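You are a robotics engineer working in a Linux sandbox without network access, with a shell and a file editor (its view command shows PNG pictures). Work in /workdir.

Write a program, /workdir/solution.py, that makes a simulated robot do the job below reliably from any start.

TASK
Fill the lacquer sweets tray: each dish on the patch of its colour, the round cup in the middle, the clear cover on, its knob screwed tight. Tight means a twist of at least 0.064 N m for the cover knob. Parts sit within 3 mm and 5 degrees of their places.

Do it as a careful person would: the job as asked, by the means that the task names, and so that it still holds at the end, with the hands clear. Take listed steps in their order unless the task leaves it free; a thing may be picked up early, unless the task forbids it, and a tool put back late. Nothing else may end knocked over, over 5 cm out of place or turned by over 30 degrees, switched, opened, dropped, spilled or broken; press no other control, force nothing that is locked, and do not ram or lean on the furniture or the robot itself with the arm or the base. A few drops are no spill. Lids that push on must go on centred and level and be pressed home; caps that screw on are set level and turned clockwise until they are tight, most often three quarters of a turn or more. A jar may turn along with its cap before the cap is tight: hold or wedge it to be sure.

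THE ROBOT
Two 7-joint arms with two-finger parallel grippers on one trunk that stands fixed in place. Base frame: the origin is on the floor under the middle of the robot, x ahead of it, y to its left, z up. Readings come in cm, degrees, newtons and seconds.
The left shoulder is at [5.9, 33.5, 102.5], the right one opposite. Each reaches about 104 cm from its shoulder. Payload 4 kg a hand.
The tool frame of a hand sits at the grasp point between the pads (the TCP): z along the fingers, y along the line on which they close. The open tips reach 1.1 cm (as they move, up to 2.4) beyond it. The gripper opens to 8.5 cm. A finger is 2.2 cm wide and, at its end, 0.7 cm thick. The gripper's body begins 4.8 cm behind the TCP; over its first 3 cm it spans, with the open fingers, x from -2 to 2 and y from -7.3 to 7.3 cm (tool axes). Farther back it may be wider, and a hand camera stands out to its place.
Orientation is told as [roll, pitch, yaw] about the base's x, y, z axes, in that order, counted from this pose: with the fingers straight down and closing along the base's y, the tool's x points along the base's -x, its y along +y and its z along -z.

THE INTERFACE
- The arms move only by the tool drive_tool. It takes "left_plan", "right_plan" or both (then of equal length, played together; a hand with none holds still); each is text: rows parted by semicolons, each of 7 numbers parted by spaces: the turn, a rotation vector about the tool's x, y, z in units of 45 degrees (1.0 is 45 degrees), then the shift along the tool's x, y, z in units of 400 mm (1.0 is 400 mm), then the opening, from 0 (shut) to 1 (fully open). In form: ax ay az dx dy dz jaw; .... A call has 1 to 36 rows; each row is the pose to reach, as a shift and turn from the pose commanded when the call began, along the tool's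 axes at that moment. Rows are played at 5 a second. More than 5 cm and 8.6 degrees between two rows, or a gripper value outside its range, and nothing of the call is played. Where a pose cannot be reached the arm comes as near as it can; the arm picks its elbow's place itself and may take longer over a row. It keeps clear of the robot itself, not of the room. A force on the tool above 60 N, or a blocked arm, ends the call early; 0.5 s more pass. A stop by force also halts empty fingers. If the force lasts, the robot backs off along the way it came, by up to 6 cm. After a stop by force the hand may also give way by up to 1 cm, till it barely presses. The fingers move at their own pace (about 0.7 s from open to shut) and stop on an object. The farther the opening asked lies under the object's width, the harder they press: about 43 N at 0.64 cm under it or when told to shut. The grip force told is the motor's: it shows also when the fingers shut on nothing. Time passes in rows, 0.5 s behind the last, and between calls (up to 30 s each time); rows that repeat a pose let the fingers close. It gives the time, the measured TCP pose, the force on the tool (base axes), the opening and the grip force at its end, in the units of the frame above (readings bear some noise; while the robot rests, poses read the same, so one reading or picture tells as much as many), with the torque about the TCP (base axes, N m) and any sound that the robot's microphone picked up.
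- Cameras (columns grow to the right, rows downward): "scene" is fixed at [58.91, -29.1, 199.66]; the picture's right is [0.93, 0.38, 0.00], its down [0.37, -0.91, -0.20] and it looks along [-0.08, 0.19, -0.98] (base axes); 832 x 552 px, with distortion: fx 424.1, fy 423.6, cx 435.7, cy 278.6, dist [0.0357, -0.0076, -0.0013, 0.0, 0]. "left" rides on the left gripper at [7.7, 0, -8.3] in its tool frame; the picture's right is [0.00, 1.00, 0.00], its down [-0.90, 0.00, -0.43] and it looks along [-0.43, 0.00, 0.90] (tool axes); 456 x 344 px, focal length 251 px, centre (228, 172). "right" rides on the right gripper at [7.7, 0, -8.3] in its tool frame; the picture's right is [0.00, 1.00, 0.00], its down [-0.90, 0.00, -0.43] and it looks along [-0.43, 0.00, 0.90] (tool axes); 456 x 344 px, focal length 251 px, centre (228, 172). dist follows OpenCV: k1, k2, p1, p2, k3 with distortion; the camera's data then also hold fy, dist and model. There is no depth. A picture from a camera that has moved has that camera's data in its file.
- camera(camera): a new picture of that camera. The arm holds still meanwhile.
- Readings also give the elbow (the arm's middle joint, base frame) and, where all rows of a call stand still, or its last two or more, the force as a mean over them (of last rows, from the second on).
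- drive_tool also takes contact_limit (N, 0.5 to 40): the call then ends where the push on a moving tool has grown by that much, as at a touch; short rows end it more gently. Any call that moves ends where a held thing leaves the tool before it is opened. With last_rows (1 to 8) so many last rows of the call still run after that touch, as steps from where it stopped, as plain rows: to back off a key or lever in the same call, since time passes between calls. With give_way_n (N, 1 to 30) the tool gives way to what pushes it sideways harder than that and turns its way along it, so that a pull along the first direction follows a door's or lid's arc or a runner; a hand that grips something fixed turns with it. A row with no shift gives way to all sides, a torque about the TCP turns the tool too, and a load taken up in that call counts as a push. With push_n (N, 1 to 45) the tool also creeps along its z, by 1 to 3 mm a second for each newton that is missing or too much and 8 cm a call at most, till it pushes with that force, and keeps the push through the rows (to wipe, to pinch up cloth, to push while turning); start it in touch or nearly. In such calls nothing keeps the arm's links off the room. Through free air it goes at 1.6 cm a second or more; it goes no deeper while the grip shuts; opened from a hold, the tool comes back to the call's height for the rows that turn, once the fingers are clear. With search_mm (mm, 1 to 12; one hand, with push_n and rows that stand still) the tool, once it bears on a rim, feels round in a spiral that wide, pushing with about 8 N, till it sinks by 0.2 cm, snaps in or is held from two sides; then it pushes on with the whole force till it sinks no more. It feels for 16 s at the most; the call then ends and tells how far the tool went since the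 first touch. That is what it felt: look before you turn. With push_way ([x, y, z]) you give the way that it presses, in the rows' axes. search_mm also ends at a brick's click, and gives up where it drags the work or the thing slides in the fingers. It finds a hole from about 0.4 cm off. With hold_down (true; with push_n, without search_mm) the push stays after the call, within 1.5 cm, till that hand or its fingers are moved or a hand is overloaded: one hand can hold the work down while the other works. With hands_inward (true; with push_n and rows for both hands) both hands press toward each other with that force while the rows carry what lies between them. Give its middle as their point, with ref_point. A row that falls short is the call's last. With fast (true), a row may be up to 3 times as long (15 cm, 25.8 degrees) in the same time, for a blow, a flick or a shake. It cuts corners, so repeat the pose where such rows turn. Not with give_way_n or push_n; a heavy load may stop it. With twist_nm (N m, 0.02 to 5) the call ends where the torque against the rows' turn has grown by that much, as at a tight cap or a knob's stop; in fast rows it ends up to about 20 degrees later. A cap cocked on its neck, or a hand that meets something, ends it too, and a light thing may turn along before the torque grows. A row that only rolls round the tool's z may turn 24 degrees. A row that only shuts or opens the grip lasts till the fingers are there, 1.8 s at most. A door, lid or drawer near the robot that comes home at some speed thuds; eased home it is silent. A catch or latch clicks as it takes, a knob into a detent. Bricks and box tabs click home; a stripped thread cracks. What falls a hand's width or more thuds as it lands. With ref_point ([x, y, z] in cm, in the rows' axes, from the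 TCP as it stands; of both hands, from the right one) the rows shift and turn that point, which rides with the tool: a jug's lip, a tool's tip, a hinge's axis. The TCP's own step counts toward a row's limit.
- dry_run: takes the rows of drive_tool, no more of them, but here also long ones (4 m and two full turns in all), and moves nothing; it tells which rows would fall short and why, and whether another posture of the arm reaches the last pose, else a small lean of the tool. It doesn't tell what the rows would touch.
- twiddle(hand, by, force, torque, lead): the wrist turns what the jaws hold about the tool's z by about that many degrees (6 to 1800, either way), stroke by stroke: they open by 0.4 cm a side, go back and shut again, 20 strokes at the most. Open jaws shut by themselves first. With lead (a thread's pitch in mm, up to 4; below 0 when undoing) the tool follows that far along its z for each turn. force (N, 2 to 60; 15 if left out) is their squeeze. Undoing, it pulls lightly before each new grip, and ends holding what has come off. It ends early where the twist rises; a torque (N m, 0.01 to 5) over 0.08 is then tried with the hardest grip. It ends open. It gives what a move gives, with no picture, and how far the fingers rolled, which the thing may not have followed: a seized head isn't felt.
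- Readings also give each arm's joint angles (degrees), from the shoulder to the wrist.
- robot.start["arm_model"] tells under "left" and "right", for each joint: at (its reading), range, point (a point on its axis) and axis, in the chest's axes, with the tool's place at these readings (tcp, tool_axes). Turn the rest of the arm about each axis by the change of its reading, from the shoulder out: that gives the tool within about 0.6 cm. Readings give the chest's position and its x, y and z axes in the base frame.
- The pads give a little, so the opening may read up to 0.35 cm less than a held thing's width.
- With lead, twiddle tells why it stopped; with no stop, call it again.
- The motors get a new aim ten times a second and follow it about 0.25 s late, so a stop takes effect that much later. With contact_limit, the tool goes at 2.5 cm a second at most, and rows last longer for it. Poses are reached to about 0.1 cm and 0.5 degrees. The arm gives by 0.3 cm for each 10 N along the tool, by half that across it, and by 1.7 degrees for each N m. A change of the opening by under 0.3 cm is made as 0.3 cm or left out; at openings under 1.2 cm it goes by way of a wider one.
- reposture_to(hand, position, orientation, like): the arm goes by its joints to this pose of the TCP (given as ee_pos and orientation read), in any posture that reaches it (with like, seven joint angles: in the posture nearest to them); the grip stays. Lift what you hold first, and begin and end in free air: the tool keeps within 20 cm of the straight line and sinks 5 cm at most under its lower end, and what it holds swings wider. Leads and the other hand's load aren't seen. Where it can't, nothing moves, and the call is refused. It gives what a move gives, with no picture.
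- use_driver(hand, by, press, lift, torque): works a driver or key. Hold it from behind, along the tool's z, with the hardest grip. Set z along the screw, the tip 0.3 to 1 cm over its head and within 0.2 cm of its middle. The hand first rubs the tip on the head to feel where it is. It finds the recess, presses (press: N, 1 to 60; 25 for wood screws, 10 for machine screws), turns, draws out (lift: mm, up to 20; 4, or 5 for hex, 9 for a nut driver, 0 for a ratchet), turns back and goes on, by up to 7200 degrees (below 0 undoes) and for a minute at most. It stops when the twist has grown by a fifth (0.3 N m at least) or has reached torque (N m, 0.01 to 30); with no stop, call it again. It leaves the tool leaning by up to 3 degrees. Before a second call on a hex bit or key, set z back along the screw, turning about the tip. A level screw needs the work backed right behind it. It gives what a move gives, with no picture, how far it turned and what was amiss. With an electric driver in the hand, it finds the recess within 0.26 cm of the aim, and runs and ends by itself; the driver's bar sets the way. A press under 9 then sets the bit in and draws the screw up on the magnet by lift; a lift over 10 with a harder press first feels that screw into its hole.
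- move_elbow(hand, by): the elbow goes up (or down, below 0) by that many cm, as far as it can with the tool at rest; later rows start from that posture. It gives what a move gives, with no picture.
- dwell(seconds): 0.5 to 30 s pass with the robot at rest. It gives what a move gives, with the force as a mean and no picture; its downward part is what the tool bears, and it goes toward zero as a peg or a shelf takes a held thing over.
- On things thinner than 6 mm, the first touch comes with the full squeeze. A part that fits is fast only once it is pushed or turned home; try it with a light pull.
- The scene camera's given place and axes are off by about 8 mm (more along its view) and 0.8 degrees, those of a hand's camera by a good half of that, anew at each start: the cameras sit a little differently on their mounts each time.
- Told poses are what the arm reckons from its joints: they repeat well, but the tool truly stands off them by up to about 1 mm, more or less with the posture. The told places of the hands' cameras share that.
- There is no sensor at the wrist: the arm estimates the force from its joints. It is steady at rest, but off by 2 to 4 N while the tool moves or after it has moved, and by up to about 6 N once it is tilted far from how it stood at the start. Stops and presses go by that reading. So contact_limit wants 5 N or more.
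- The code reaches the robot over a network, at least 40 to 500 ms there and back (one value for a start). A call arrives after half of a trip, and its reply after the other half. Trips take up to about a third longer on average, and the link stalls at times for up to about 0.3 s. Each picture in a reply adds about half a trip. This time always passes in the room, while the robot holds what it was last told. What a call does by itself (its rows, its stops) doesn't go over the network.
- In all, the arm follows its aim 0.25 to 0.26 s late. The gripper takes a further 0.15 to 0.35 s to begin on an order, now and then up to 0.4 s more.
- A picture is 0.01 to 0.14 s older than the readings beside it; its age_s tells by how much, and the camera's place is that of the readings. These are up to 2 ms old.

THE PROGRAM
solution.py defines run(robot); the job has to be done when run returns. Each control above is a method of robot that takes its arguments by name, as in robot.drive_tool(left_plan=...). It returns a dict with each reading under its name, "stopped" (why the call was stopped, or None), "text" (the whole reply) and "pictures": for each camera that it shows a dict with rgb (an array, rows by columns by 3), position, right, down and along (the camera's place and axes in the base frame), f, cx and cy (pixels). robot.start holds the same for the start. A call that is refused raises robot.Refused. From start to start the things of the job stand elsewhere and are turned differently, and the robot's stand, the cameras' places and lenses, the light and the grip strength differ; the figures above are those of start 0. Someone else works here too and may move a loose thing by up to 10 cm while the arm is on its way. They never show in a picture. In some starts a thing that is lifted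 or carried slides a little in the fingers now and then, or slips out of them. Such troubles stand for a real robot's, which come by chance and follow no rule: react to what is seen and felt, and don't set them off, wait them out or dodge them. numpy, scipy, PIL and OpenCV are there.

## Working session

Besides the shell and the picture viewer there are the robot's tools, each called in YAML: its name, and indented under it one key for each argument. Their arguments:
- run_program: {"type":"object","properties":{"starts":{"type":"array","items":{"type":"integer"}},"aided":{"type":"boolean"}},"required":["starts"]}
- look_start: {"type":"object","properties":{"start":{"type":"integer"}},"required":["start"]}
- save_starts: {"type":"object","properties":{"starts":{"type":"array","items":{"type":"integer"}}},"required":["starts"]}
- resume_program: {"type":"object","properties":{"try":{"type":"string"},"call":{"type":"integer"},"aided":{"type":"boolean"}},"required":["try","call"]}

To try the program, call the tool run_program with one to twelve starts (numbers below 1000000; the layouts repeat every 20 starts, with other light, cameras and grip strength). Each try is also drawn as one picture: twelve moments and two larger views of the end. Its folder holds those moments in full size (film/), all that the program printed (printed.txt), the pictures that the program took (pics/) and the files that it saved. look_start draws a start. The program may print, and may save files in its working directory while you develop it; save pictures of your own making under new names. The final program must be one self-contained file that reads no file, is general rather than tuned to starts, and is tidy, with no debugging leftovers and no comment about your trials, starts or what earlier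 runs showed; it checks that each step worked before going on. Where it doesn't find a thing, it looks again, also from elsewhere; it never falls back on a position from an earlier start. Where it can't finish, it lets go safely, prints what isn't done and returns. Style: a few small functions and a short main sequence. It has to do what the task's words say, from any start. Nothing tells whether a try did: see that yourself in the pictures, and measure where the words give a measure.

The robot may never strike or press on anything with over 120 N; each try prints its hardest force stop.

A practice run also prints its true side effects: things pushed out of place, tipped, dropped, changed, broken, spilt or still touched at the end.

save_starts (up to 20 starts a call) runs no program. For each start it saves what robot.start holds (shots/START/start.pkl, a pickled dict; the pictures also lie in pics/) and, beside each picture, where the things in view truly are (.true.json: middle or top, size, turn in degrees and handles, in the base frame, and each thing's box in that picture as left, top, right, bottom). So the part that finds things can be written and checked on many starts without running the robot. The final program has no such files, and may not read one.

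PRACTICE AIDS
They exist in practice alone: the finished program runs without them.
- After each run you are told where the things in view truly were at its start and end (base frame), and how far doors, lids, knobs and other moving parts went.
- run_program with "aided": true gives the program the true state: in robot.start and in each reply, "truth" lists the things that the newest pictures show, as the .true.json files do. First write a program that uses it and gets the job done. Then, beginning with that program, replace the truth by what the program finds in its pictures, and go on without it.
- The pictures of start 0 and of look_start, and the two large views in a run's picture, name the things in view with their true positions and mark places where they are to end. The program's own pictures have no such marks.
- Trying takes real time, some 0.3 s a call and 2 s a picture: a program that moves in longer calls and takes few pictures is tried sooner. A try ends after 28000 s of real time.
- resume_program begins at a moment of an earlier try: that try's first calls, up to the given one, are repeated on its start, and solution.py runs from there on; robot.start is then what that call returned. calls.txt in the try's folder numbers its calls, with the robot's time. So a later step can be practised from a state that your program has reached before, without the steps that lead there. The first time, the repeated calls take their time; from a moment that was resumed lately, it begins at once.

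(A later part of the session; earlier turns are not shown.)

```bash
cd /workdir; awk '/> bring  purple/{f=1} f{print} /< review/{if(f)exit}' runs/019_start43/debug.txt | cut -c1-200; echo;  awk '/> bring  yellow/{f=1} f{print} /< review/{if(f)exit}' runs/019_start26/debug.txt | cut -c1-200; echo;  awk '/> bring  purple/{f=1} f{print} /< review/{if(f)exit}' runs/019_start40/debug.txt | cut -c1-200
```

```text
> bring  purple dish
> pick  right purple dish
  54 t124.8 r n20 (42.10,-12.58,88.42 y-65.4 t0.0) w96 j7 87.5 jaw 6.72 0.0 F[1.4, -0.7, -0.4] Tz -0.16   
  55 t126.2 r n4 (42.24,-12.59,88.47 y-87.3 t0.1) w117 j7 69.6 jaw 6.72 0.0 F[2.8, -0.9, -1.5] Tz -0.05   
  56 LOOK right
     search purple dish (42.21,-12.62,82.00 y3.0 t0.0) 0.98
  57 t127.2 r n1 (42.24,-12.59,88.48 y-87.2 t0.1) w117 j7 69.7 jaw 6.72 0.1 F[2.4, -1.1, -1.3] Tz -0.05   
  58 t129.9 r n10 (42.20,-12.66,85.49 y-86.7 t0.1) w117 j7 70.7 jaw 6.72 0.2 F[1.4, -1.4, 0.1] Tz 0.07 {'contact_limit': 7}  
  59 t131.1 r n1 (42.17,-12.66,85.54 y-86.7 t0.1) w117 j7 70.7 jaw 5.72 23.5 F[1.3, -1.8, 0.5] Tz 0.08   
  60 t131.9 r n1 (42.14,-12.69,87.09 y-86.7 t0.1) w117 j7 70.2 jaw 5.72 24.0 F[1.5, -1.0, -1.2] Tz -0.03   
> set_on  right tray 
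  61 t134.2 r n7 (42.12,-12.67,99.55 y-86.7 t0.1) w117 j7 68.0 jaw 5.72 23.9 F[0.5, -1.2, -0.8] Tz -0.04   
  62 t138.2 r n17 (51.32,-1.70,99.50 y-147.9 t0.2) w183 j7 7.4 jaw 5.72 23.5 F[0.7, -1.4, -1.7] Tz -0.02   
  63 t142.5 r n5 (51.31,-1.69,90.35 y-147.9 t0.1) w183 j7 9.7 jaw 5.72 23.9 F[1.1, -0.1, -0.6] Tz 0.03 {'contact_limit': 10}  
  64 LOOK right
     hold (-0.04,0.05,-3.54 y89.7 t0.1) -> (0.02,0.04,-3.60 y89.6 t0.1) [ 0.02  0.04 -0.09]
     search tray (48.41,3.17,82.00 y1.7 t0.0) 0.93
> lower right 
  65 t143.6 r n1 (51.46,-1.68,90.30 y-147.9 t0.2) w183 j7 9.7 jaw 5.72 23.6 F[0.6, 0.3, -1.1] Tz 0.01   
  66 t145.8 r n8 (51.38,-1.67,87.93 y-147.9 t0.2) w183 j7 10.1 jaw 5.72 24.1 F[-0.2, 0.4, -0.5] Tz 0.05 {'contact_limit': 6}  
   < lower 1.5264758865692158
  67 LOOK right
     hold (0.02,0.04,-3.60 y89.6 t0.1) -> (-0.01,0.02,-3.58 y89.7 t0.1) [0.01 0.02 0.05]
     search tray (48.41,3.14,82.00 y1.6 t0.0) 0.87
> lower right 
  68 t146.9 r n1 (51.48,-1.71,87.91 y-148.2 t0.2) w183 j7 10.1 jaw 5.72 23.6 F[-0.8, -0.9, -1.5] Tz 0.04   
  69 t151.2 r n18 (51.47,-1.69,86.34 y-148.2 t0.1) w183 j7 11.2 jaw 5.72 23.5 F[-0.1, -0.9, 0.3] Tz 0.01 {'contact_limit': 6} stopped in row 18 (right hand): the force on the tool changed by as much a
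   < lower -0.03788279272703221
   < set_on 0.03788279272703221
> let_go right
  70 t152.6 r n1 (51.43,-1.69,86.32 y-148.2 t0.1) w183 j7 11.2 jaw 6.64 0.2 F[0.4, -0.4, -0.7] Tz -0.08   
  71 t153.9 r n3 (51.34,-1.75,91.39 y-148.2 t0.1) w183 j7 9.6 jaw 6.64 0.1 F[2.9, -1.4, -1.2] Tz -0.01   
> review  purple dish
  72 t155.3 r n4 (51.25,-1.77,97.68 y-148.2 t0.1) w183 j7 7.9 jaw 6.64 0.0 F[1.0, 0.2, -1.5] Tz 0.02   
  73 t157.2 r n6 (48.40,3.12,98.96 y-142.5 t0.2) w183 j7 7.3 jaw 6.64 0.1 F[1.7, -0.3, -0.6] Tz -0.02   
  74 LOOK right
     search tray (48.34,3.29,82.00 y1.4 t0.0) 0.99
     seated? purple dish (-0.17,-0.01,0.00 y-0.6 t0.0) 0.94
   < review True pur(-0.17,-0.01,0.00 y-0.6 t0.0)

> bring  yellow dish
> pick  left yellow dish
  135 t298.4 l n20 (51.93,41.21,88.52 y163.2 t0.3) w154 j7 35.6 jaw 6.6 0.0 F[-0.1, -0.2, -0.8] Tz -0.23   
  136 t303.2 l n20 (51.86,41.17,88.48 y-50.4 t0.3) w300 j7 -87.7 jaw 6.6 0.2 F[0.4, -0.6, 0.3] Tz -0.11   
  137 t304.2 l n1 (51.87,41.18,88.51 y-50.5 t0.2) w300 j7 -87.6 jaw 6.6 0.0 F[0.6, -0.8, 0.2] Tz -0.12   
  138 LOOK left
     search yellow dish (51.83,41.27,82.00 y39.9 t0.0) 0.97
  139 t305.5 l n1 (51.79,41.27,88.51 y-50.0 t0.2) w300 j7 -87.9 jaw 6.6 0.0 F[0.4, -0.9, -0.2] Tz -0.09   
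  140 t308.3 l n10 (51.81,41.30,85.54 y-50.0 t0.2) w300 j7 -86.0 jaw 6.6 0.0 F[0.4, -0.2, 1.4] Tz -0.11 {'contact_limit': 7}  
  141 t309.8 l n1 (51.81,41.30,85.56 y-50.0 t0.2) w300 j7 -86.0 jaw 5.74 26.2 F[0.6, -0.2, 1.4] Tz -0.09   
  142 t310.8 l n1 (51.81,41.24,87.04 y-50.0 t0.3) w300 j7 -87.1 jaw 5.74 26.5 F[1.2, -0.4, -1.2] Tz -0.21   
> set_on  left tray 
  143 t311.9 l n2 (51.81,41.22,90.58 y-50.1 t0.2) w300 j7 -89.2 jaw 5.74 25.9 F[1.3, -0.8, -1.2] Tz -0.16   
  144 t316.7 l n20 (60.08,8.35,90.71 y-121.7 t0.1) w263 j7 -65.8 jaw 5.74 26.0 F[0.2, -0.8, -0.6] Tz -0.25   
  145 t320.1 l n13 (60.10,8.33,90.62 y148.3 t0.2) w173 j7 14.4 jaw 5.74 26.1 F[0.8, -0.6, -1.6] Tz -0.25   
  146 LOOK left
     hold (0.05,-0.00,-3.56 y89.9 t0.2) -> (0.04,-0.00,-3.59 y89.6 t0.2) [ 0.02  0.04 -0.3 ]
     search tray (63.06,13.15,82.00 y178.0 t0.0) 0.83
> lower left 
  147 t321.5 l n1 (60.04,8.23,90.61 y148.4 t0.6) w173 j7 14.4 jaw 5.74 26.0 F[0.5, -0.5, -0.9] Tz -0.34   
  148 t324.0 l n9 (60.05,8.24,88.03 y148.4 t0.5) w173 j7 14.7 jaw 5.74 26.4 F[0.2, 0.2, -0.7] Tz -0.13 {'contact_limit': 6}  
   < lower 1.6434571406869907
  149 LOOK left
     hold (0.04,-0.00,-3.59 y89.6 t0.2) -> (0.02,-0.01,-3.55 y89.4 t0.2) [ 0.02  0.05 -0.22]
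     search tray (63.05,13.12,82.00 y178.1 t0.0) 0.69
> lower left 
  150 t325.6 l n1 (60.05,8.24,88.03 y148.4 t0.5) w173 j7 14.7 jaw 5.74 26.2 F[0.2, 0.0, -0.6] Tz -0.1   
  151 t330.2 l n19 (60.09,8.23,86.41 y148.4 t0.3) w173 j7 14.5 jaw 5.74 26.5 F[-0.2, 0.1, 1.0] Tz -0.2 {'contact_limit': 6} stopped in row 19 (left hand): the force on the tool changed by as much as w
   < lower 0.05685493336495995
   < set_on 0.05685493336495995
> let_go left
  152 t331.6 l n1 (60.00,8.28,86.40 y148.4 t0.3) w173 j7 14.5 jaw 6.63 0.0 F[0.4, -0.5, -0.5] Tz -0.21   
  153 t333.0 l n3 (60.02,8.26,91.40 y148.5 t0.3) w174 j7 13.7 jaw 6.63 0.1 F[0.5, -0.7, -1.1] Tz -0.4   
> review  yellow dish
  154 t335.1 l n7 (63.03,13.12,98.99 y153.8 t0.2) w173 j7 12.8 jaw 6.63 0.0 F[1.3, -0.4, 0.0] Tz -0.23   
  155 LOOK left
     search tray (63.05,13.20,82.00 y178.1 t0.0) 0.96
     seated? yellow dish (-0.19,-0.03,0.00 y-0.4 t0.0) 0.89
   < review True yel(-0.19,-0.03,0.00 y-0.4 t0.0)

> bring  purple dish
> pick  right purple dish
  35 t102.5 r n20 (49.08,-13.42,88.51 y-20.3 t0.1) w45 j7 112.0 jaw 6.64 0.0 F[1.5, 1.5, 0.6] Tz -0.04   
  36 t107.4 r n20 (49.08,-13.45,88.50 y-169.9 t0.3) w195 j7 -13.7 jaw 6.64 0.0 F[3.1, 1.3, 0.3] Tz -0.09   
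  37 t111.0 r n14 (49.04,-13.42,88.47 y92.7 t0.1) w292 j7 -96.7 jaw 6.64 0.1 F[3.1, 0.8, -0.3] Tz -0.11   
  38 LOOK right
     search purple dish (49.10,-13.49,82.00 y-177.6 t0.0) 0.98
  39 t112.6 r n1 (49.11,-13.45,88.46 y92.3 t0.1) w293 j7 -97.0 jaw 6.64 0.1 F[1.0, 1.4, -0.1] Tz -0.1   
  40 t115.3 r n10 (49.05,-13.47,85.52 y92.3 t0.1) w293 j7 -95.8 jaw 6.6 0.0 F[2.2, -0.6, 0.5] Tz -0.04 {'contact_limit': 7}  
  41 t116.8 r n1 (49.07,-13.46,85.57 y92.3 t0.0) w293 j7 -95.8 jaw 5.68 24.5 F[2.5, 0.1, 2.5] Tz -0.09   
  42 t117.8 r n1 (49.07,-13.50,87.01 y92.3 t0.2) w292 j7 -96.4 jaw 5.68 25.1 F[2.8, 2.4, -1.2] Tz -0.09   
> set_on  right tray 
  43 t119.0 r n2 (49.09,-13.47,89.61 y92.3 t0.1) w293 j7 -97.5 jaw 5.68 25.2 F[2.5, 1.5, -2.8] Tz -0.1   
  44 t124.0 r n20 (64.52,-1.64,90.38 y175.9 t0.2) w213 j7 -29.3 jaw 5.68 24.4 F[2.1, 0.0, 1.4] Tz -0.04   
  45 t126.0 r n6 (64.46,-1.69,90.40 y-147.7 t0.0) w176 j7 4.9 jaw 5.68 24.7 F[3.1, 0.3, 0.3] Tz -0.08   
  46 LOOK right
     hold (-0.03,-0.03,-3.57 y90.1 t0.0) -> (0.30,-0.00,-3.75 y87.7 t0.0) [ 0.02  0.03 -2.42]
     search tray (61.44,3.20,82.00 y2.2 t0.0) 0.94
> lower right 
  47 t127.7 r n1 (64.77,-1.49,90.33 y-145.5 t0.0) w174 j7 6.9 jaw 5.68 24.2 F[0.1, 0.4, -1.2] Tz -0.06   
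  48 t130.2 r n8 (64.76,-1.52,88.14 y-145.5 t0.0) w174 j7 6.9 jaw 5.68 24.9 F[2.9, 2.5, -1.2] Tz 0.01 {'contact_limit': 6}  
   < lower 1.5949085084166796
  49 LOOK right
     hold (0.30,-0.00,-3.75 y87.7 t0.0) -> (0.28,-0.00,-3.73 y87.5 t0.1) [ 0.02  0.05 -0.22]
     search tray (61.45,3.20,82.00 y2.2 t0.0) 0.90
> lower right 
  50 t131.7 r n1 (64.77,-1.52,88.16 y-145.5 t0.0) w174 j7 6.9 jaw 5.68 24.7 F[2.5, 1.2, -1.3] Tz 0.02   
  51 t136.6 r n18 (64.73,-1.44,86.43 y-145.5 t0.2) w174 j7 6.7 jaw 5.68 25.0 F[2.5, 1.0, 0.2] Tz -0.1 {'contact_limit': 6} stopped in row 18 (right hand): the force on the tool changed by as much as w
   < lower -0.09584492942784095
   < set_on 0.09584492942784095
> let_go right
  52 t138.1 r n1 (64.74,-1.44,86.42 y-145.0 t0.3) w174 j7 7.2 jaw 6.68 0.0 F[1.6, 0.3, 0.4] Tz -0.05   
  53 t139.7 r n3 (64.76,-1.45,91.45 y-145.0 t0.2) w174 j7 7.2 jaw 6.68 0.1 F[2.3, 0.9, -0.6] Tz -0.08   
> review  purple dish
  54 t141.9 r n7 (61.42,3.18,99.05 y-140.0 t0.2) w173 j7 7.1 jaw 6.68 0.0 F[2.7, 2.2, 0.7] Tz -0.07   
  55 LOOK right
     search tray (61.50,3.21,82.00 y2.2 t0.0) 1.00
     seated? purple dish (-0.10,0.07,0.00 y-0.6 t0.0) 0.87
   < review True pur(-0.10,0.07,0.00 y-0.6 t0.0)
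```

```bash
cd /workdir && ./build.sh && wc -l src/*.py clean.py solution.py && cat src/a_geometry.py src/b_vision.py
```

```text
1109 clean.py
   259 src/a_geometry.py
   156 src/b_vision.py
   117 src/c_hand.py
   103 src/d_table.py
   154 src/e_travel.py
   320 src/f_job.py
    83 src/z_debug.py
  1109 clean.py
  1192 solution.py
  3493 total
"""Fill the lacquer sweets tray, put its cover on and screw the knob tight.

Each hand calibrates its camera on the tray. Parts are found by fitting their outlines to the hand
cameras' pictures: before each grip, in the hand, and again after they are set down.
Lengths are in cm and angles in degrees. A pose is a 4x4 matrix; a thing's origin is under its middle.
"""
import contextlib
import itertools
from collections import namedtuple
from operator import itemgetter

import cv2
import numpy as np
from numpy.linalg import inv, norm
from scipy import ndimage
from scipy.optimize import least_squares
from scipy.spatial import cKDTree
from scipy.spatial.transform import Rotation

TABLE = 82.0        # height of the table top
FLOOR = 0.8         # the tray's floor, and the ledge that bears the cover, over the table
BOSS = 5.27         # the brass disc that bears the knob, over the cover's foot
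STUD = 6.0          # the tip of the threaded stud, over the cover's foot
MID = 5.73          # from the tray's middle to the middle of a dish
PIVOT = 1.5         # the height of the axis about which a fallen thing is stood up
SURE = .55          # the share of a thing's edges that must agree with a close view
PATCHES = ('red', 'yellow', 'green', 'pink', 'blue', 'purple')      # anticlockwise round the tray
COLOURS = {         # hue, its spread, and chroma, with the table taken as white
    'red': (1, 12, .55), 'yellow': (46, 9, .65), 'green': (127, 28, .30), 'pink': (336, 16, .35),
    'blue': (222, 18, .48), 'purple': (268, 20, .38), 'brass': (36, 12, .30), 'date': (13, 14, .18)}


class Trouble(Exception):
    """A step cannot be done."""


# ---------------------------------------------------------------- poses

DOWN = np.diag([-1., 1, -1, 1])     # the tool's axes with the fingers straight down


def frame(shift=(0, 0, 0), turn=(0, 0, 0)):
    pose = np.eye(4)
    pose[:3, :3] = cv2.Rodrigues(np.radians(np.array(turn, float)))[0]
    pose[:3, 3] = shift
    return pose


def upright(x, y, z, yaw=0.):
    return frame((x, y, z), (0, 0, yaw))


def apply(pose, points):
    return np.asarray(points) @ pose[:3, :3].T + pose[:3, 3]


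def raised(pose, height):
    return upright(0, 0, height) @ pose


def turn_of(pose):
    return Rotation.from_matrix(pose[:3, :3]).as_rotvec(degrees=True)


def yaw_of(pose):
    return np.degrees(np.arctan2(pose[1, 0] - pose[0, 1], pose[0, 0] + pose[1, 1]))


def tilt_of(pose):
    return np.degrees(np.arccos(np.clip(pose[2, 2], -1, 1)))


def apart(pose, other):
    """The level distance between two poses."""
    return norm(pose[:2, 3] - other[:2, 3])


def wrap(angle):
    return (angle + 180) % 360 - 180


def unit(vectors):
    return vectors / norm(vectors, axis=-1, keepdims=True)


# ---------------------------------------------------------------- shapes

# Points on an outline, with the colour on their left. An edge shows only while the wall under or
# over it faces the camera by a cosine between low and high.
Edges = namedtuple('Edges', 'at along colour low high')
RIM, FOOT, PAINTED = (-1, .05), (.25, 1), (-1, 1)


def arc(radius, start=0, end=360, count=48):
    angles = np.radians(np.linspace(start, end, count + 1))
    return radius * np.c_[np.cos(angles), np.sin(angles)]


def sector(inner, outer, gap, kept=np.s_[1:-1]):
    """The four sides of a sixth of a ring, set in by gap from the dividing lines; as a rule without the corners."""
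    near, far = (30 - np.degrees(np.arcsin(gap / radius)) for radius in (inner, outer))
    back, front = arc(outer, -far, far, 22), arc(inner, near, -near, 8)
    sides = [back, np.linspace(back[-1], front[0], 17), front, np.linspace(front[-1], back[0], 17)]
    return [side[kept] - (MID, 0) for side in sides]


def outline(lines, height, colour, facing, hole=False):
    lines = [line[::-1] if hole else line for line in lines]
    at = np.vstack([(line[1:] + line[:-1]) / 2 for line in lines])
    along = unit(np.vstack([np.diff(line, axis=0) for line in lines]))
    full = lambda value: np.full(len(at), value)
    return Edges(np.c_[at, full(height)], np.c_[along, full(0)], full(colour), *map(full, facing))


def join(*parts):
    return Edges(*map(np.concatenate, zip(*parts)))


def moved(edges, pose):
    return edges._replace(at=apply(pose, edges.at), along=edges.along @ pose[:3, :3].T)


def only(edges, chosen):
    return Edges(*(column[chosen] for column in edges))


def prism(points, low, high):
    return np.vstack([np.c_[points, np.full(len(points), z)] for z in np.linspace(low, high, int(high - low) + 2)])


class Thing:
    """edges: what is fitted; key: the height of the edges searched for; body: points on its surface;
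    width and grip: where the pads hold it, and their tips' height over its foot;
    seat: its place in the tray; rest: its pose in the tray, while it sits on its seat;
    leans: the ways in which it can lie once it has been touched."""

    def __init__(self, name, edges, key, body, width=None, grip=None, seat=None, is_round=True):
        self.name, self.edges, self.key, self.body, self.opaque = name, edges, key, body, body
        self.width, self.grip, self.seat, self.is_round = width, grip, seat, is_round
        self.pose, self.rest, self.lean, self.leans, self.touched = None, None, 0, (0,), False

    radius = property(lambda self: norm(self.body[:, :2], axis=1).max())
    height = property(lambda self: self.body[:, 2].max())
    sure = property(lambda self: SURE if self.radius > 6 else SURE + .2)

    def lay(self, lean):
        return self

    def seen_from(self, eye):
        return self.edges

    def credit(self, view, pose):
        return 1.


class Tippy(Thing):
    """A thing that can fall over: a stack of level rings. Its outline is their silhouette, or its mouth if it
    stands upright and has one. The pads turn it back about the x axis of its hinge (x, y, z, yaw)."""

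    def __init__(self, name, colour, stack, hinge, leans, width, grip, seat=None, mouth=None):
        super().__init__(name, None, None, None, seat=seat)
        self.colour, self.stack, self.hinge, self.leans = colour, stack, np.array(hinge), leans
        self.standing, self.mouth = (width, grip), mouth
        self.lay(0)

    def lay(self, lean):
        """Take it to lean by this much, its top toward +y."""
        hinge = upright(*self.hinge * np.sign([abs(lean), lean, abs(lean), lean]))
        rings = apply(frame(turn=(-lean, 0, 0)) @ inv(hinge), self.stack)
        self.lean, self.rings = lean, rings - (0, 0, rings[..., 2].min())
        self.body = self.opaque = self.rings.reshape(-1, 3)
        self.edges, self.is_round = self.seen_from(np.array([0, .01, 99])), lean % 180 == self.hinge[3] == 0
        self.key = self.edges.at[0, 2]
        self.width, self.grip = (np.ptp(self.body[:, 0]), PIVOT - .6) if lean else self.standing
        return self

    def seen_from(self, eye):
        if self.mouth and not self.lean:
            return self.mouth
        middle = self.body.mean(axis=0)
        way = unit(eye - middle)
        plane = frame(middle, unit(np.cross((0, 0, 1), way)) * np.degrees(np.arccos(way[2])))
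        local, mask = apply(inv(plane), self.rings), np.zeros((800, 800), np.uint8)
        spots = local[..., :2] / (1 - local[..., 2:] / norm(eye - middle)) * 50 + 400
        for pair in zip(spots, spots[1:]):
            cv2.fillConvexPoly(mask, cv2.convexHull(np.vstack(pair).round().astype(np.int32)), 1)
        contour = cv2.findContours(mask, cv2.RETR_EXTERNAL, cv2.CHAIN_APPROX_NONE)[0][0][::-7, 0]
        return moved(outline([(contour - 400) / 50], 0, self.colour, PAINTED), plane)

    def credit(self, view, pose):
        """The end that faces the camera must be hollow if it is the mouth, and plain if it is the foot."""
        if not (self.mouth and self.touched):
            return 1.
        foot, mouth = apply(pose, self.rings[[0, -1]])
        for end, other in ((foot, mouth), (mouth, foot)):
            if unit(view.eye[:3, 3] - end.mean(axis=0)) @ unit(end[0] - other[0]) > .15:
                return 1. if view.hollow(end) == (end is mouth) else .3
        return .85


def seat_of(colour):
    return upright(0, 0, FLOOR, 60 * PATCHES.index(colour)) @ upright(MID, 0, 0)


def make_dish(colour):
    outer, inner = sector(3.11, 8.55, .26), sector(3.40, 8.26, .55)
    mouth = join(outline(outer, 3., colour, RIM), outline(inner, 3., colour, RIM, hole=True))
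    stack = prism(np.vstack(sector(3.11, 8.55, .26, np.s_[::2])), 0, 3.).reshape(5, -1, 3)
    return Tippy(colour + ' dish', colour, stack, (-.29, .9, 1.5, 30), (0, 90, -90, 180), 5.64, 1.6, seat_of(colour), mouth)


def make_cup():
    mouth = join(outline([arc(2.88)], 4.4, 'white', RIM), outline([arc(2.57)], 4.4, 'date', FOOT),
                 outline([arc(2.57)], 4.4, 'white', (.1, 1), hole=True))
    stack = prism(arc(2.88, count=24)[1:], 0, 4.4).reshape(-1, 24, 3)
    return Tippy('cup', 'china', stack, (0, 0, 2.2, 0), (0, 90, -90, 180), 5.8, 3.25, upright(0, 0, FLOOR), mouth)


def make_knob():
    profile = (1.1, 0), (1.1, .2), (.6, .55), (.6, 1.), (1.49, 1.45), (1.49, 2.6), (1.1, 2.9), (0, 3.05)
    stack = [np.c_[arc(radius, count=24)[1:], np.full(24, z)] for radius, z in profile]
    return Tippy('knob', 'brass', stack, (0, 0, 2., 0), (0, 73, 90, 180), 2.95, .9)


def make_cover():
    outer, inner, disc = [arc(9.45, count=64)], [arc(9.09, count=64)], [arc(1.37)]
    edges = join(outline(outer, .55, 'brass', RIM), outline(outer, .1, 'brass', (.05, 1)),
                 outline(inner, .1, 'brass', (.05, 1), hole=True), outline(inner, .55, 'brass', RIM, hole=True),
                 outline([arc(9.41, count=96)], 3.7, 'glass', (-.35, .05)),
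                 outline(disc, BOSS, 'brass', RIM), outline(disc, 4.81, 'brass', (.05, 1)))
    boss = prism(arc(1.4, count=12), 4.8, STUD)
    body = np.vstack([prism(arc(9.4), 0, 3.8), prism(arc(7, count=24), 4.7, 4.7), prism(arc(4, count=16), 5, 5), boss])
    cover = Thing('cover', edges, .3, body, 2.95, BOSS + 1.3, upright(0, 0, FLOOR))
    cover.opaque = boss[boss[:, 2] < BOSS + .2]
    return cover


def add_knob(cover, knob):
    """From now on the knob is the cover's handle."""
    on_stud = upright(0, 0, BOSS + .2)
    head = join(outline([arc(1.52)], 2.58, 'brass', RIM), outline([arc(1.48)], 1.45, 'brass', (.05, .35)))
    cover.edges = join(only(cover.edges, cover.edges.at[:, 2] < 4), moved(head, on_stud))
    cover.opaque = apply(on_stud, knob.body)
    cover.body = np.vstack([cover.body, cover.opaque])


def tray_edges(dishes):
    """The tray's outline, its bare patches, and the rims of the dishes that are in it."""
    parts = [outline([arc(9.68, count=96)], .75, 'black', (-.4, .15)), outline([arc(9., count=96)], 1.93, 'black', (-1, -.6)),
             outline([arc(9.68, count=96)], .05, 'black', (.45, 1))]
    for colour, dish in zip(PATCHES, dishes):
        patch = outline(sector(3.96, 7.8, .77), .05, colour, PAINTED)
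        parts.append(moved(patch, dish.seat) if dish.rest is None else moved(dish.edges, dish.rest))
    return join(*parts)


def make_tray(dishes):
    body = np.vstack([prism(arc(9.5), 0, 2.), prism(arc(6.5, count=24), 0, FLOOR), prism(arc(2.5, count=12), 0, FLOOR)])
    return Thing('tray', tray_edges(dishes), FLOOR, body, is_round=False)


# ---------------------------------------------------------------- seeing

FLAT = (9, 9, 0, 0, 0, 90)          # how freely a fit may shift and turn a thing that stands on a known level
HELD = (9, 9, 1.5, .3, .3, 90)      # ... one that may have slid between the pads
LOOSE = (9, 9, 1.5, 15, 15, 90)     # ... and one that may lie anyhow


def tip_length(width):
    """How far the finger tips reach beyond the TCP at this opening."""
    return np.sqrt(5.71 ** 2 - (width / 2 - .49) ** 2) - 3.25


def finger_hulls(width):
    pad = [(1.1, 0, 0), (1.1, .8, 0), (1.1, 1.4, 2), (1.1, 0, 4), (1.1, 1.6, 4)]
    link = [(1.5, 1, 3.6), (1.5, 3, 4.6), (2, 4.5, 7.2), (2, -.5, 7), (1.5, 0, 4)]
    return [np.array([(front * x, side * (width / 2 + y), z - tip_length(width)) for x, y, z in part for front in (-1, 1)])
            for part in (pad, link) for side in (-1, 1)]


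def sample(image, spots):
    spots = spots.astype(np.float32)
    return cv2.remap(image, spots[..., 0], spots[..., 1], cv2.INTER_LINEAR)


class View:
    """A picture from a hand's camera, white-balanced on the table."""

    def __init__(self, picture, hand):
        rgb = cv2.GaussianBlur(picture['rgb'].astype(np.float32), (0, 0), .6)
        bright = rgb.max(axis=2)
        pale = (rgb.min(axis=2) > .7 * bright) & (bright > .5 * np.percentile(bright, 95))
        self.rgb = rgb / (np.median(rgb[pale], axis=0) if pale.any() else np.float32(160))
        self.hue, saturation, self.value = cv2.split(cv2.cvtColor(self.rgb, cv2.COLOR_RGB2HSV))
        self.chroma = saturation * self.value
        self.focal, self.centre = picture['f'], np.array([picture['cx'], picture['cy']]) - .5
        self.tool, self.eye, self.width, self.layers = hand.pose, hand.pose @ hand.camera, hand.width, {}

    def project(self, points):
        local = (points - self.eye[:3, 3]) @ self.eye[:3, :3]
        return local[..., :2] / np.maximum(local[..., 2:], .5) * self.focal + self.centre

    def likeness(self, colour):
        """How strongly each pixel shows a colour: about 1 on it, 0 off it."""
        if colour not in self.layers:
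            if colour == 'black':
                layer = np.clip(1.5 - 1.6 * self.value - 2 * self.chroma, 0, 1)
            elif colour == 'glass':
                layer = np.clip(2.2 - 2 * self.value - 6 * self.chroma, 0, 1.2)
            elif colour == 'white':
                layer = np.clip(self.value - 2 * self.chroma, 0, 1.5) ** 3
            elif colour == 'china':
                layer = np.clip(self.value - self.chroma, 0, 1.2) ** 8
            else:
                hue, spread, chroma = COLOURS[colour]
                strength = self.chroma / chroma
                layer = np.exp(-(wrap(self.hue - hue) / spread) ** 2) * np.clip(np.minimum(strength, 3.2 - 1.2 * strength), 0, 1.2)
            self.layers[colour] = layer.astype(np.float32)
        return self.layers[colour]

    def hollow(self, ring):
        """Whether the inside of a ring differs in colour from its rim."""
        middle = ring.mean(axis=0)
        rim, *inside = colours = sample(self.rgb, self.project(middle + np.multiply.outer((.93, .7, .4), ring - middle)))
        shown = colours.any(axis=2).all(axis=0)
        return shown.any() and np.median((norm(inside - rim, axis=2) / (norm(rim, axis=1) + .05))[:, shown]) > .11

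    def cover_heights(self, things):
        """For each pixel, the height under which the fingers or these things may hide what is there."""
        heights = np.zeros(self.value.shape, np.float32)
        hulls = sorted((apply(thing.pose, thing.opaque) for thing in things), key=lambda hull: hull[:, 2].max())
        tops = [hull[:, 2].max() - .4 for hull in hulls] + [999] * 4
        for hull, top in zip(hulls + [apply(self.tool, hull) for hull in finger_hulls(self.width)], tops):
            cv2.fillConvexPoly(heights, cv2.convexHull(self.project(hull).round().astype(np.int32)), float(top))
        heights[[0, -1]] = heights[:, [0, -1]] = 999
        return cv2.dilate(heights, np.ones((7, 7)))


def shows(edges, view, heights):
    """Which of these edges (in the base frame) face the camera, and which of those are in plain sight."""
    facing = (np.cross(edges.along, (0, 0, 1)) * unit(view.eye[:3, 3] - edges.at)).sum(axis=1)
    facing = (facing >= edges.low) & (facing <= edges.high)
    column, row = np.clip(view.project(edges.at).round(), 0, np.array(heights.shape[::-1]) - 1).astype(int).T
    return facing, facing & (edges.at[:, 2] > heights[row, column])


def match(edges, view, reach):
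    """Search reach pixels across each edge for its step in colour: the spots, their normals, and which were found."""
    spots = view.project(edges.at)
    normals = unit(view.project(edges.at + .01 * edges.along) - spots)[:, ::-1] * (-1, 1)
    steps = np.arange(-int(2 * reach) - 4, int(2 * reach) + 5) / 2
    scan = spots[:, None] + normals[:, None] * steps[:, None]
    rgb, like = sample(view.rgb, scan), np.zeros(scan.shape[:2], np.float32)
    for colour in np.unique(edges.colour):
        like[edges.colour == colour] = sample(view.likeness(colour), scan[edges.colour == colour])
    slope = norm(rgb[:, 5:-1] - rgb[:, 1:-5], axis=2)
    before, here, after = slope[:, :-2], slope[:, 1:-1], slope[:, 2:]
    inside, outside, steps = like[:, 1:-7], like[:, 7:-1], steps[4:-4]
    good = (here >= before) & (here > after) & (here > .04) & (inside > 1.25 * outside + .08)
    merit = good * np.sqrt(here * np.abs(inside - outside)) * np.exp(-(steps / reach) ** 2)
    best = np.arange(len(spots)), merit.argmax(axis=1)
    between = .25 * (before - after)[best] / np.minimum((before - 2 * here + after)[best], -1e-6)
    return spots + normals * (steps[best[1]] + np.clip(between, -.5, .5))[:, None], normals, good[best]


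def fit(view, thing, start, heights, freedom=FLAT, reach=.5):
    """Fit a thing's edges to a view from a pose within reach cm: the pose, and the share of edges that agree."""
    freedom = np.array(freedom, float) * (1, 1, 1, 1, 1, not thing.is_round)
    free, change = np.flatnonzero(freedom), np.zeros(6)
    posed = lambda change: start @ frame(change[:3], change[3:])
    pixels = view.focal / norm(start[:3, 3] - view.eye[:3, 3])
    for radius in np.geomspace(max(reach * pixels, 2.), 2., 7):
        edges = thing.seen_from(apply(inv(posed(change)), view.eye[:3, 3]))
        facing, seen = shows(moved(edges, posed(change)), view, heights)
        if seen.sum() < max(15, .25 * facing.sum()):
            return start, 0.
        edges = only(edges, seen)
        spots, normals, found = match(moved(edges, posed(change)), view, radius)
        misses = lambda change: ((view.project(apply(posed(change), edges.at)) - spots) * normals).sum(axis=1)
        slopes = np.array([misses(change + .01 * np.eye(6)[k]) - misses(change) for k in free]).T / .01
        for _ in range(3):
            weighted = slopes.T * found / (1 + (misses(change) / (.25 * radius)) ** 2)
            stiffness = 2. / freedom[free] ** 2
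            change[free] -= np.linalg.solve(weighted @ slopes + np.diag(stiffness), weighted @ misses(change) + stiffness * change[free])
    agree = found & (np.abs(misses(change)) < max(.9, .07 * pixels))
    groups = [agree[edges.colour == colour] for colour in np.unique(edges.colour)]
    shares = [max(group.mean(), .03) for group in groups if len(group) >= 8] or [.03]
    in_sight = min(1, seen.sum() / facing.sum() + .4)
    return posed(change), np.exp(np.mean(np.log(shares))) * in_sight * thing.credit(view, posed(change))


def guesses(view, thing, level, count=4, cell=.2):
    """The likeliest poses of a thing standing on a level: its outline matched against the view seen from above."""
    middle = view.eye[:3, 3] + view.eye[:3, 2] * (level - view.eye[2, 3]) / view.eye[2, 2]
    span = np.arange(-1, 1, cell / (view.eye[2, 3] - level)) * (view.eye[2, 3] - level)
    grid = np.stack(np.meshgrid(middle[0] + span, middle[1] + span, [level + thing.key], indexing='ij'), -1)[:, :, 0]
    edges = only(thing.edges, np.abs(thing.edges.at[:, 2] - thing.key) < .3)
    layers = {colour: cv2.GaussianBlur(sample(view.likeness(colour), view.project(grid)), (0, 0), .7) for colour in set(edges.colour)}
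    half, peaks = int(thing.radius / cell) + 6, []
    nearness = 1 if thing.pose is None else .3 + 1 / (1 + (norm(grid[..., :2] - thing.pose[:2, 3], axis=2) / 12) ** 2)
    for yaw in np.arange(0, 360, 360 if thing.is_round else 8):
        turned, response = moved(edges, upright(0, 0, 0, yaw)), 0
        for colour, layer in layers.items():
            part, kernel = only(turned, turned.colour == colour), np.zeros((2 * half + 1,) * 2, np.float32)
            for offset, weight in ((.12, 1), (-.3, -1)):
                spots = (part.at + offset * np.cross((0, 0, 1), part.along))[:, :2] / cell + half
                np.add.at(kernel, tuple(spots.round().astype(int).T), weight)
            response = response + nearness * cv2.filter2D(layer, -1, kernel, borderType=cv2.BORDER_CONSTANT)
        tops = np.argwhere((response == cv2.dilate(response, np.ones((9, 9)))) & (response > max(.5 * response.max(), 3)))
        peaks += [(response[i, j], *grid[i, j, :2], yaw) for i, j in tops]
    chosen = []
    for _, x, y, yaw in sorted(peaks, reverse=True)[:200]:
        if all(np.hypot(x - a, y - b) > .8 or abs(wrap(yaw - c)) > 20 for a, b, c in chosen):
            chosen.append((x, y, yaw))
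    return [upright(x, y, level, yaw) for x, y, yaw in chosen[:count]]
```

```bash
cd /workdir && cat src/c_hand.py src/d_table.py
```

```text
# ---------------------------------------------------------------- the hands

SLACK = 1.0         # how much wider than a thing the fingers open


def between(start, goal, turn=None, step=2.5):
    """Poses a row apart from start to goal, turning about the vertical by turn, or else the short way."""
    turn = wrap(yaw_of(goal) - yaw_of(start)) if turn is None else turn
    lean, shift = turn_of(goal @ upright(0, 0, 0, -turn) @ inv(start)), goal[:3, 3] - start[:3, 3]
    count = 1 + int(max(norm(shift) / step, (abs(turn) + norm(lean)) / 7.5))
    axes = frame(turn=turn_of(start))
    return [frame(start[:3, 3] + share * shift, share * lean) @ axes @ upright(0, 0, 0, share * turn)
            for share in np.arange(1, count + 1) / count]


def hand_points(width):
    """Points on the underside of a hand: fingers, body, camera and wrist."""
    fingers = [(x, side * (width / 2 + y), z - tip_length(width))
               for x in (-1, 1) for side in (-1, 1) for y, z in ((.4, 0), (1., 1.2), (1.4, 3))]
    body = [(x, y, 4.8) for x in (-2, 2) for y in np.linspace(-7.3, 7.3, 7)]
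    camera = [(x, y, 6.5) for x in (-10, -7.5, -5, 4) for y in np.linspace(-4.5, 4.5, 5)]
    wrist = [(4.5, y, z) for y in (-3, 3) for z in (10, 14, 18)]
    return np.array(fingers + body + camera + wrist)


class Hand:
    """One arm. Its pose has z up, y along the jaws and the camera toward -x; aim is the pose last commanded."""

    def __init__(self, robot, side):
        self.robot, self.side, self.sign = robot, side, 1 if side == 'left' else -1
        self.shoulder = frame(np.add(robot.start['chest position'], robot.start['arm_model'][side]['point'][1]))
        self.read(robot.start)
        picture, eye = robot.start['pictures'][side], np.eye(4)
        eye[:3] = np.transpose([picture[key] for key in ('right', 'down', 'along', 'position')])
        self.camera = inv(self.pose) @ frame(eye[:3, 3], turn_of(eye))
        self.aim, self.opening, self.load, self.hold = self.pose, 8.5, None, None

    def read(self, reply):
        axes = Rotation.from_euler('xyz', reply[self.side + '_orientation'], degrees=True)
        self.pose = frame(reply[self.side + '_ee_pos'], axes.as_rotvec(degrees=True))
        self.width, self.squeeze, self.stopped = reply[self.side + '_width'], reply[self.side + '_grasp_force'], reply['stopped']
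        self.twist = reply[self.side + '_wrist_torque'][2]
        roughly = 170 - reply[self.side + '_joint angles'][6]
        self.wound = roughly + wrap(self.winding(self.pose) - roughly)

    def bearing(self, pose):
        x, y = pose[:2, 3] - self.shoulder[:2, 3]
        return np.degrees(np.arctan2(y, x))

    def winding(self, pose):
        """How far the wrist is wound at a pose; its joint allows 0 to 360 degrees."""
        return self.sign * (yaw_of(pose) - self.bearing(pose)) % 360

    def station(self, x, y, z, wound):
        """The nearest level pose in reach, with the wrist wound so far."""
        way = np.array([x, y]) - self.shoulder[:2, 3]
        spot = upright(*(self.shoulder[:2, 3] + unit(way) * min(norm(way), np.interp(z, (92, 104, 112), (70.4, 64, 57)))), z)
        return spot @ upright(0, 0, 0, self.bearing(spot) + self.sign * wound)

    def placing(self, goal):
        """The pose that brings the load to a goal. A load held far from level is left so."""
        return goal @ inv(self.hold if tilt_of(self.hold) < 8 else upright(*self.hold[:3, 3], yaw_of(self.hold)))

    def play(self, rows, **guards):
        """Play rows of (turn, shift) in the hand's axes, and notice if the load is gone."""
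        plan = ';'.join(' '.join(f'{value:.5f}' for value in (*(DOWN[:3, :3] @ turn / 45), *(DOWN[:3, :3] @ shift / 40), self.opening / 8.5))
                        for turn, shift in rows)
        try:
            self.read(self.robot.drive_tool(**{self.side + '_plan': plan}, **guards))
        except self.robot.Refused as refusal:
            raise Trouble(f'a move was refused: {refusal}')
        self.aim = self.aim @ frame(*rows[-1][::-1])
        error = inv(self.aim) @ self.pose
        trust = 1 if self.stopped or norm(error[:3, 3]) > .25 or norm(turn_of(error)) > 1.5 else .25
        self.aim = self.aim @ frame(trust * error[:3, 3], trust * turn_of(error))
        if self.load:
            self.load.pose = self.pose @ self.hold
            if self.squeeze < 6:
                lost, self.load = self.load, None
                raise Trouble(f'the {lost.name} slipped out of the fingers')

    def follow(self, path, **guards):
        for first in range(0, len(path), 20):
            steps = [inv(self.aim) @ pose for pose in path[first:first + 20]]
            self.play([(turn_of(step), step[:3, 3]) for step in steps], **guards)
            if self.stopped:
                break

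    def move(self, goal, step=2., **guards):
        self.follow(between(self.aim, goal, step=step), **guards)

    def rise(self, height):
        self.move(self.aim @ upright(0, 0, height))

    def roll(self, angle, pace=24., wait=0, **guards):
        """Turn clockwise about the fingers' axis; gives how far it went."""
        before, shares = self.wound, np.linspace(0, 1, int(abs(angle) / pace) + 2)[1:]
        self.play([((0, 0, -angle * share), (0, 0, 0)) for share in np.r_[np.zeros(wait), shares]], **guards)
        return self.sign * (before - self.wound)

    def set_jaws(self, opening):
        self.opening = opening
        self.play([((0, 0, 0), (0, 0, 0))])

    def grip(self, thing):
        opening = self.opening
        self.set_jaws(thing.width - .9)
        if self.squeeze < 10 or not -.45 < self.width - thing.width < .45 + tilt_of(thing.pose) / 25:
            self.set_jaws(opening)
            raise Trouble(f'the fingers missed the {thing.name}')
        self.load, self.hold = thing, inv(self.pose) @ thing.pose

    def release(self):
        thing, self.load = self.load, None
        self.set_jaws(min(max(self.width, thing.width) + SLACK, 8.5))


# ---------------------------------------------------------------- the table

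class Table:
    """The hands, the things of the job, and the space that anything else on the table may fill."""

    def __init__(self, robot):
        self.robot, self.hands = robot, [Hand(robot, 'left'), Hand(robot, 'right')]
        self.dishes = [make_dish(colour) for colour in PATCHES]
        self.tray, self.cup, self.cover, self.knob = make_tray(self.dishes), make_cup(), make_cover(), make_knob()
        self.things = [self.tray, *self.dishes, self.cup, self.cover, self.knob]
        self.cells = np.moveaxis(np.mgrid[10:100, -80:80, TABLE:TABLE + 22], 0, -1)
        self.solid, self.mapped = np.ones(self.cells.shape[:3], bool), False

    def others(self, *left_out):
        return [thing for thing in self.things if thing.pose is not None and thing not in left_out]

    def carve(self, view):
        """Whatever lies between the camera and bare table is empty."""
        bare = (view.value > .62) & (view.chroma < .13) & (view.cover_heights(self.others()) == 0)
        spots = view.project(self.cells).reshape(len(self.cells), -1, 2)
        self.solid &= sample(cv2.erode(bare.astype(np.float32), np.ones((3, 3))), spots).reshape(self.solid.shape) < .9

    def top(self):
        """Which cells lie on the table top."""
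        labels = ndimage.label(~self.solid[..., 0])[0]
        bare = np.argwhere(labels == np.bincount(labels[labels > 0]).argmax())
        inside = cv2.fillConvexPoly(np.zeros(labels.shape, np.uint8), cv2.convexHull(bare[:, ::-1].astype(np.int32)), 1)
        return inside > 0

    def obstacles(self, *left_out):
        """A search tree over everything that stands on the table."""
        clouds = [apply(thing.pose, thing.body) for thing in self.others(*left_out)]
        if self.mapped:
            standing = np.logical_and.accumulate(self.solid, axis=2) & ndimage.binary_erosion(self.top(), iterations=2)[..., None]
            clouds.append(self.cells[ndimage.binary_dilation(standing, np.ones((3, 3, 1)))])
        return cKDTree(np.vstack(clouds + [np.zeros((1, 3))]))

    def clear_under(self, thing):
        """A thing of the job explains the cells that it stands on."""
        cloud = cKDTree(apply(thing.pose, np.vstack([thing.body * share for share in np.linspace(0, 1, 8)]))[:, :2])
        self.solid[cloud.query(self.cells[:, :, 0, :2])[0] < 1.5] = False

    def look(self, hand):
        picture = self.robot.camera(camera=hand.side)['pictures'][hand.side]
        view = View(picture, hand)
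        if self.mapped:
            self.carve(view)
        return view

    def level_at(self, thing, pose):
        in_tray = thing is not self.tray and self.tray.pose is not None and apart(pose, self.tray.pose) < 8
        return TABLE + FLOOR * in_tray

    def hiding(self, view, thing):
        """What may hide this thing in a view. The tray hides nothing that stands in it."""
        return view.cover_heights(self.others(thing, self.tray))

    def refit(self, view, thing, start, heights):
        """The best pose near start: standing on the level there or, if that fits far better, lying anyhow."""
        standing = upright(*start[:2, 3], self.level_at(thing, start), yaw_of(start))
        pose, score = fit(view, thing, standing, heights, reach=.8)
        if score < .8 and thing not in (self.tray, self.knob) and thing.pose is not None and apart(start, thing.pose) < 15:
            loose, loose_score = fit(view, thing, start, heights, LOOSE, .8)
            if loose_score > max(score + .2, SURE) and loose[2, 3] > standing[2, 3] - .15:
                return loose, loose_score
        return pose, score

    def search(self, view, thing):
        """The best pose and its score: near the last pose, else on the table, else on top of something."""
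        self.tray.edges, heights = tray_edges(self.dishes), self.hiding(view, thing)
        best = (None, 0.) if thing.pose is None else self.refit(view, thing, thing.pose, heights)
        for level in (TABLE,) if thing.pose is None else (TABLE, TABLE + 2.5):
            if best[1] < thing.sure:
                best = max([best] + [self.refit(view, thing, guess, heights) for guess in guesses(view, thing, level)], key=itemgetter(1))
        return best

    def spot(self, view, thing, enough=SURE):
        """Take a thing's pose from a view, if it shows there; gives its score, or 0."""
        before, leans = thing.lean, thing.leans if thing.touched else (0,)
        pose, score, lean = max(((*self.search(view, thing.lay(lean)), lean) for lean in leans), key=itemgetter(1))
        if score < enough:
            thing.lay(before)
            return 0.
        self.put(thing.lay(lean), pose)
        return score

    def rest_of(self, view, thing):
        """How clearly a view shows a thing by its seat, and its pose in the tray, or None if it is off the seat."""
        seat = self.tray.pose @ thing.seat
        pose, score = self.refit(view, thing, seat, self.hiding(view, thing))
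        off = inv(seat) @ pose
        if thing.lean or norm(off[:3, 3]) > .28 or tilt_of(off) > 2.5 or abs(yaw_of(off)) > 4:
            return score - .1, None
        return score, thing.seat @ off

    def put(self, thing, pose):
        thing.pose = pose
        if thing is self.tray:
            for part in self.things:
                if part.rest is not None:
                    part.pose = pose @ part.rest
```

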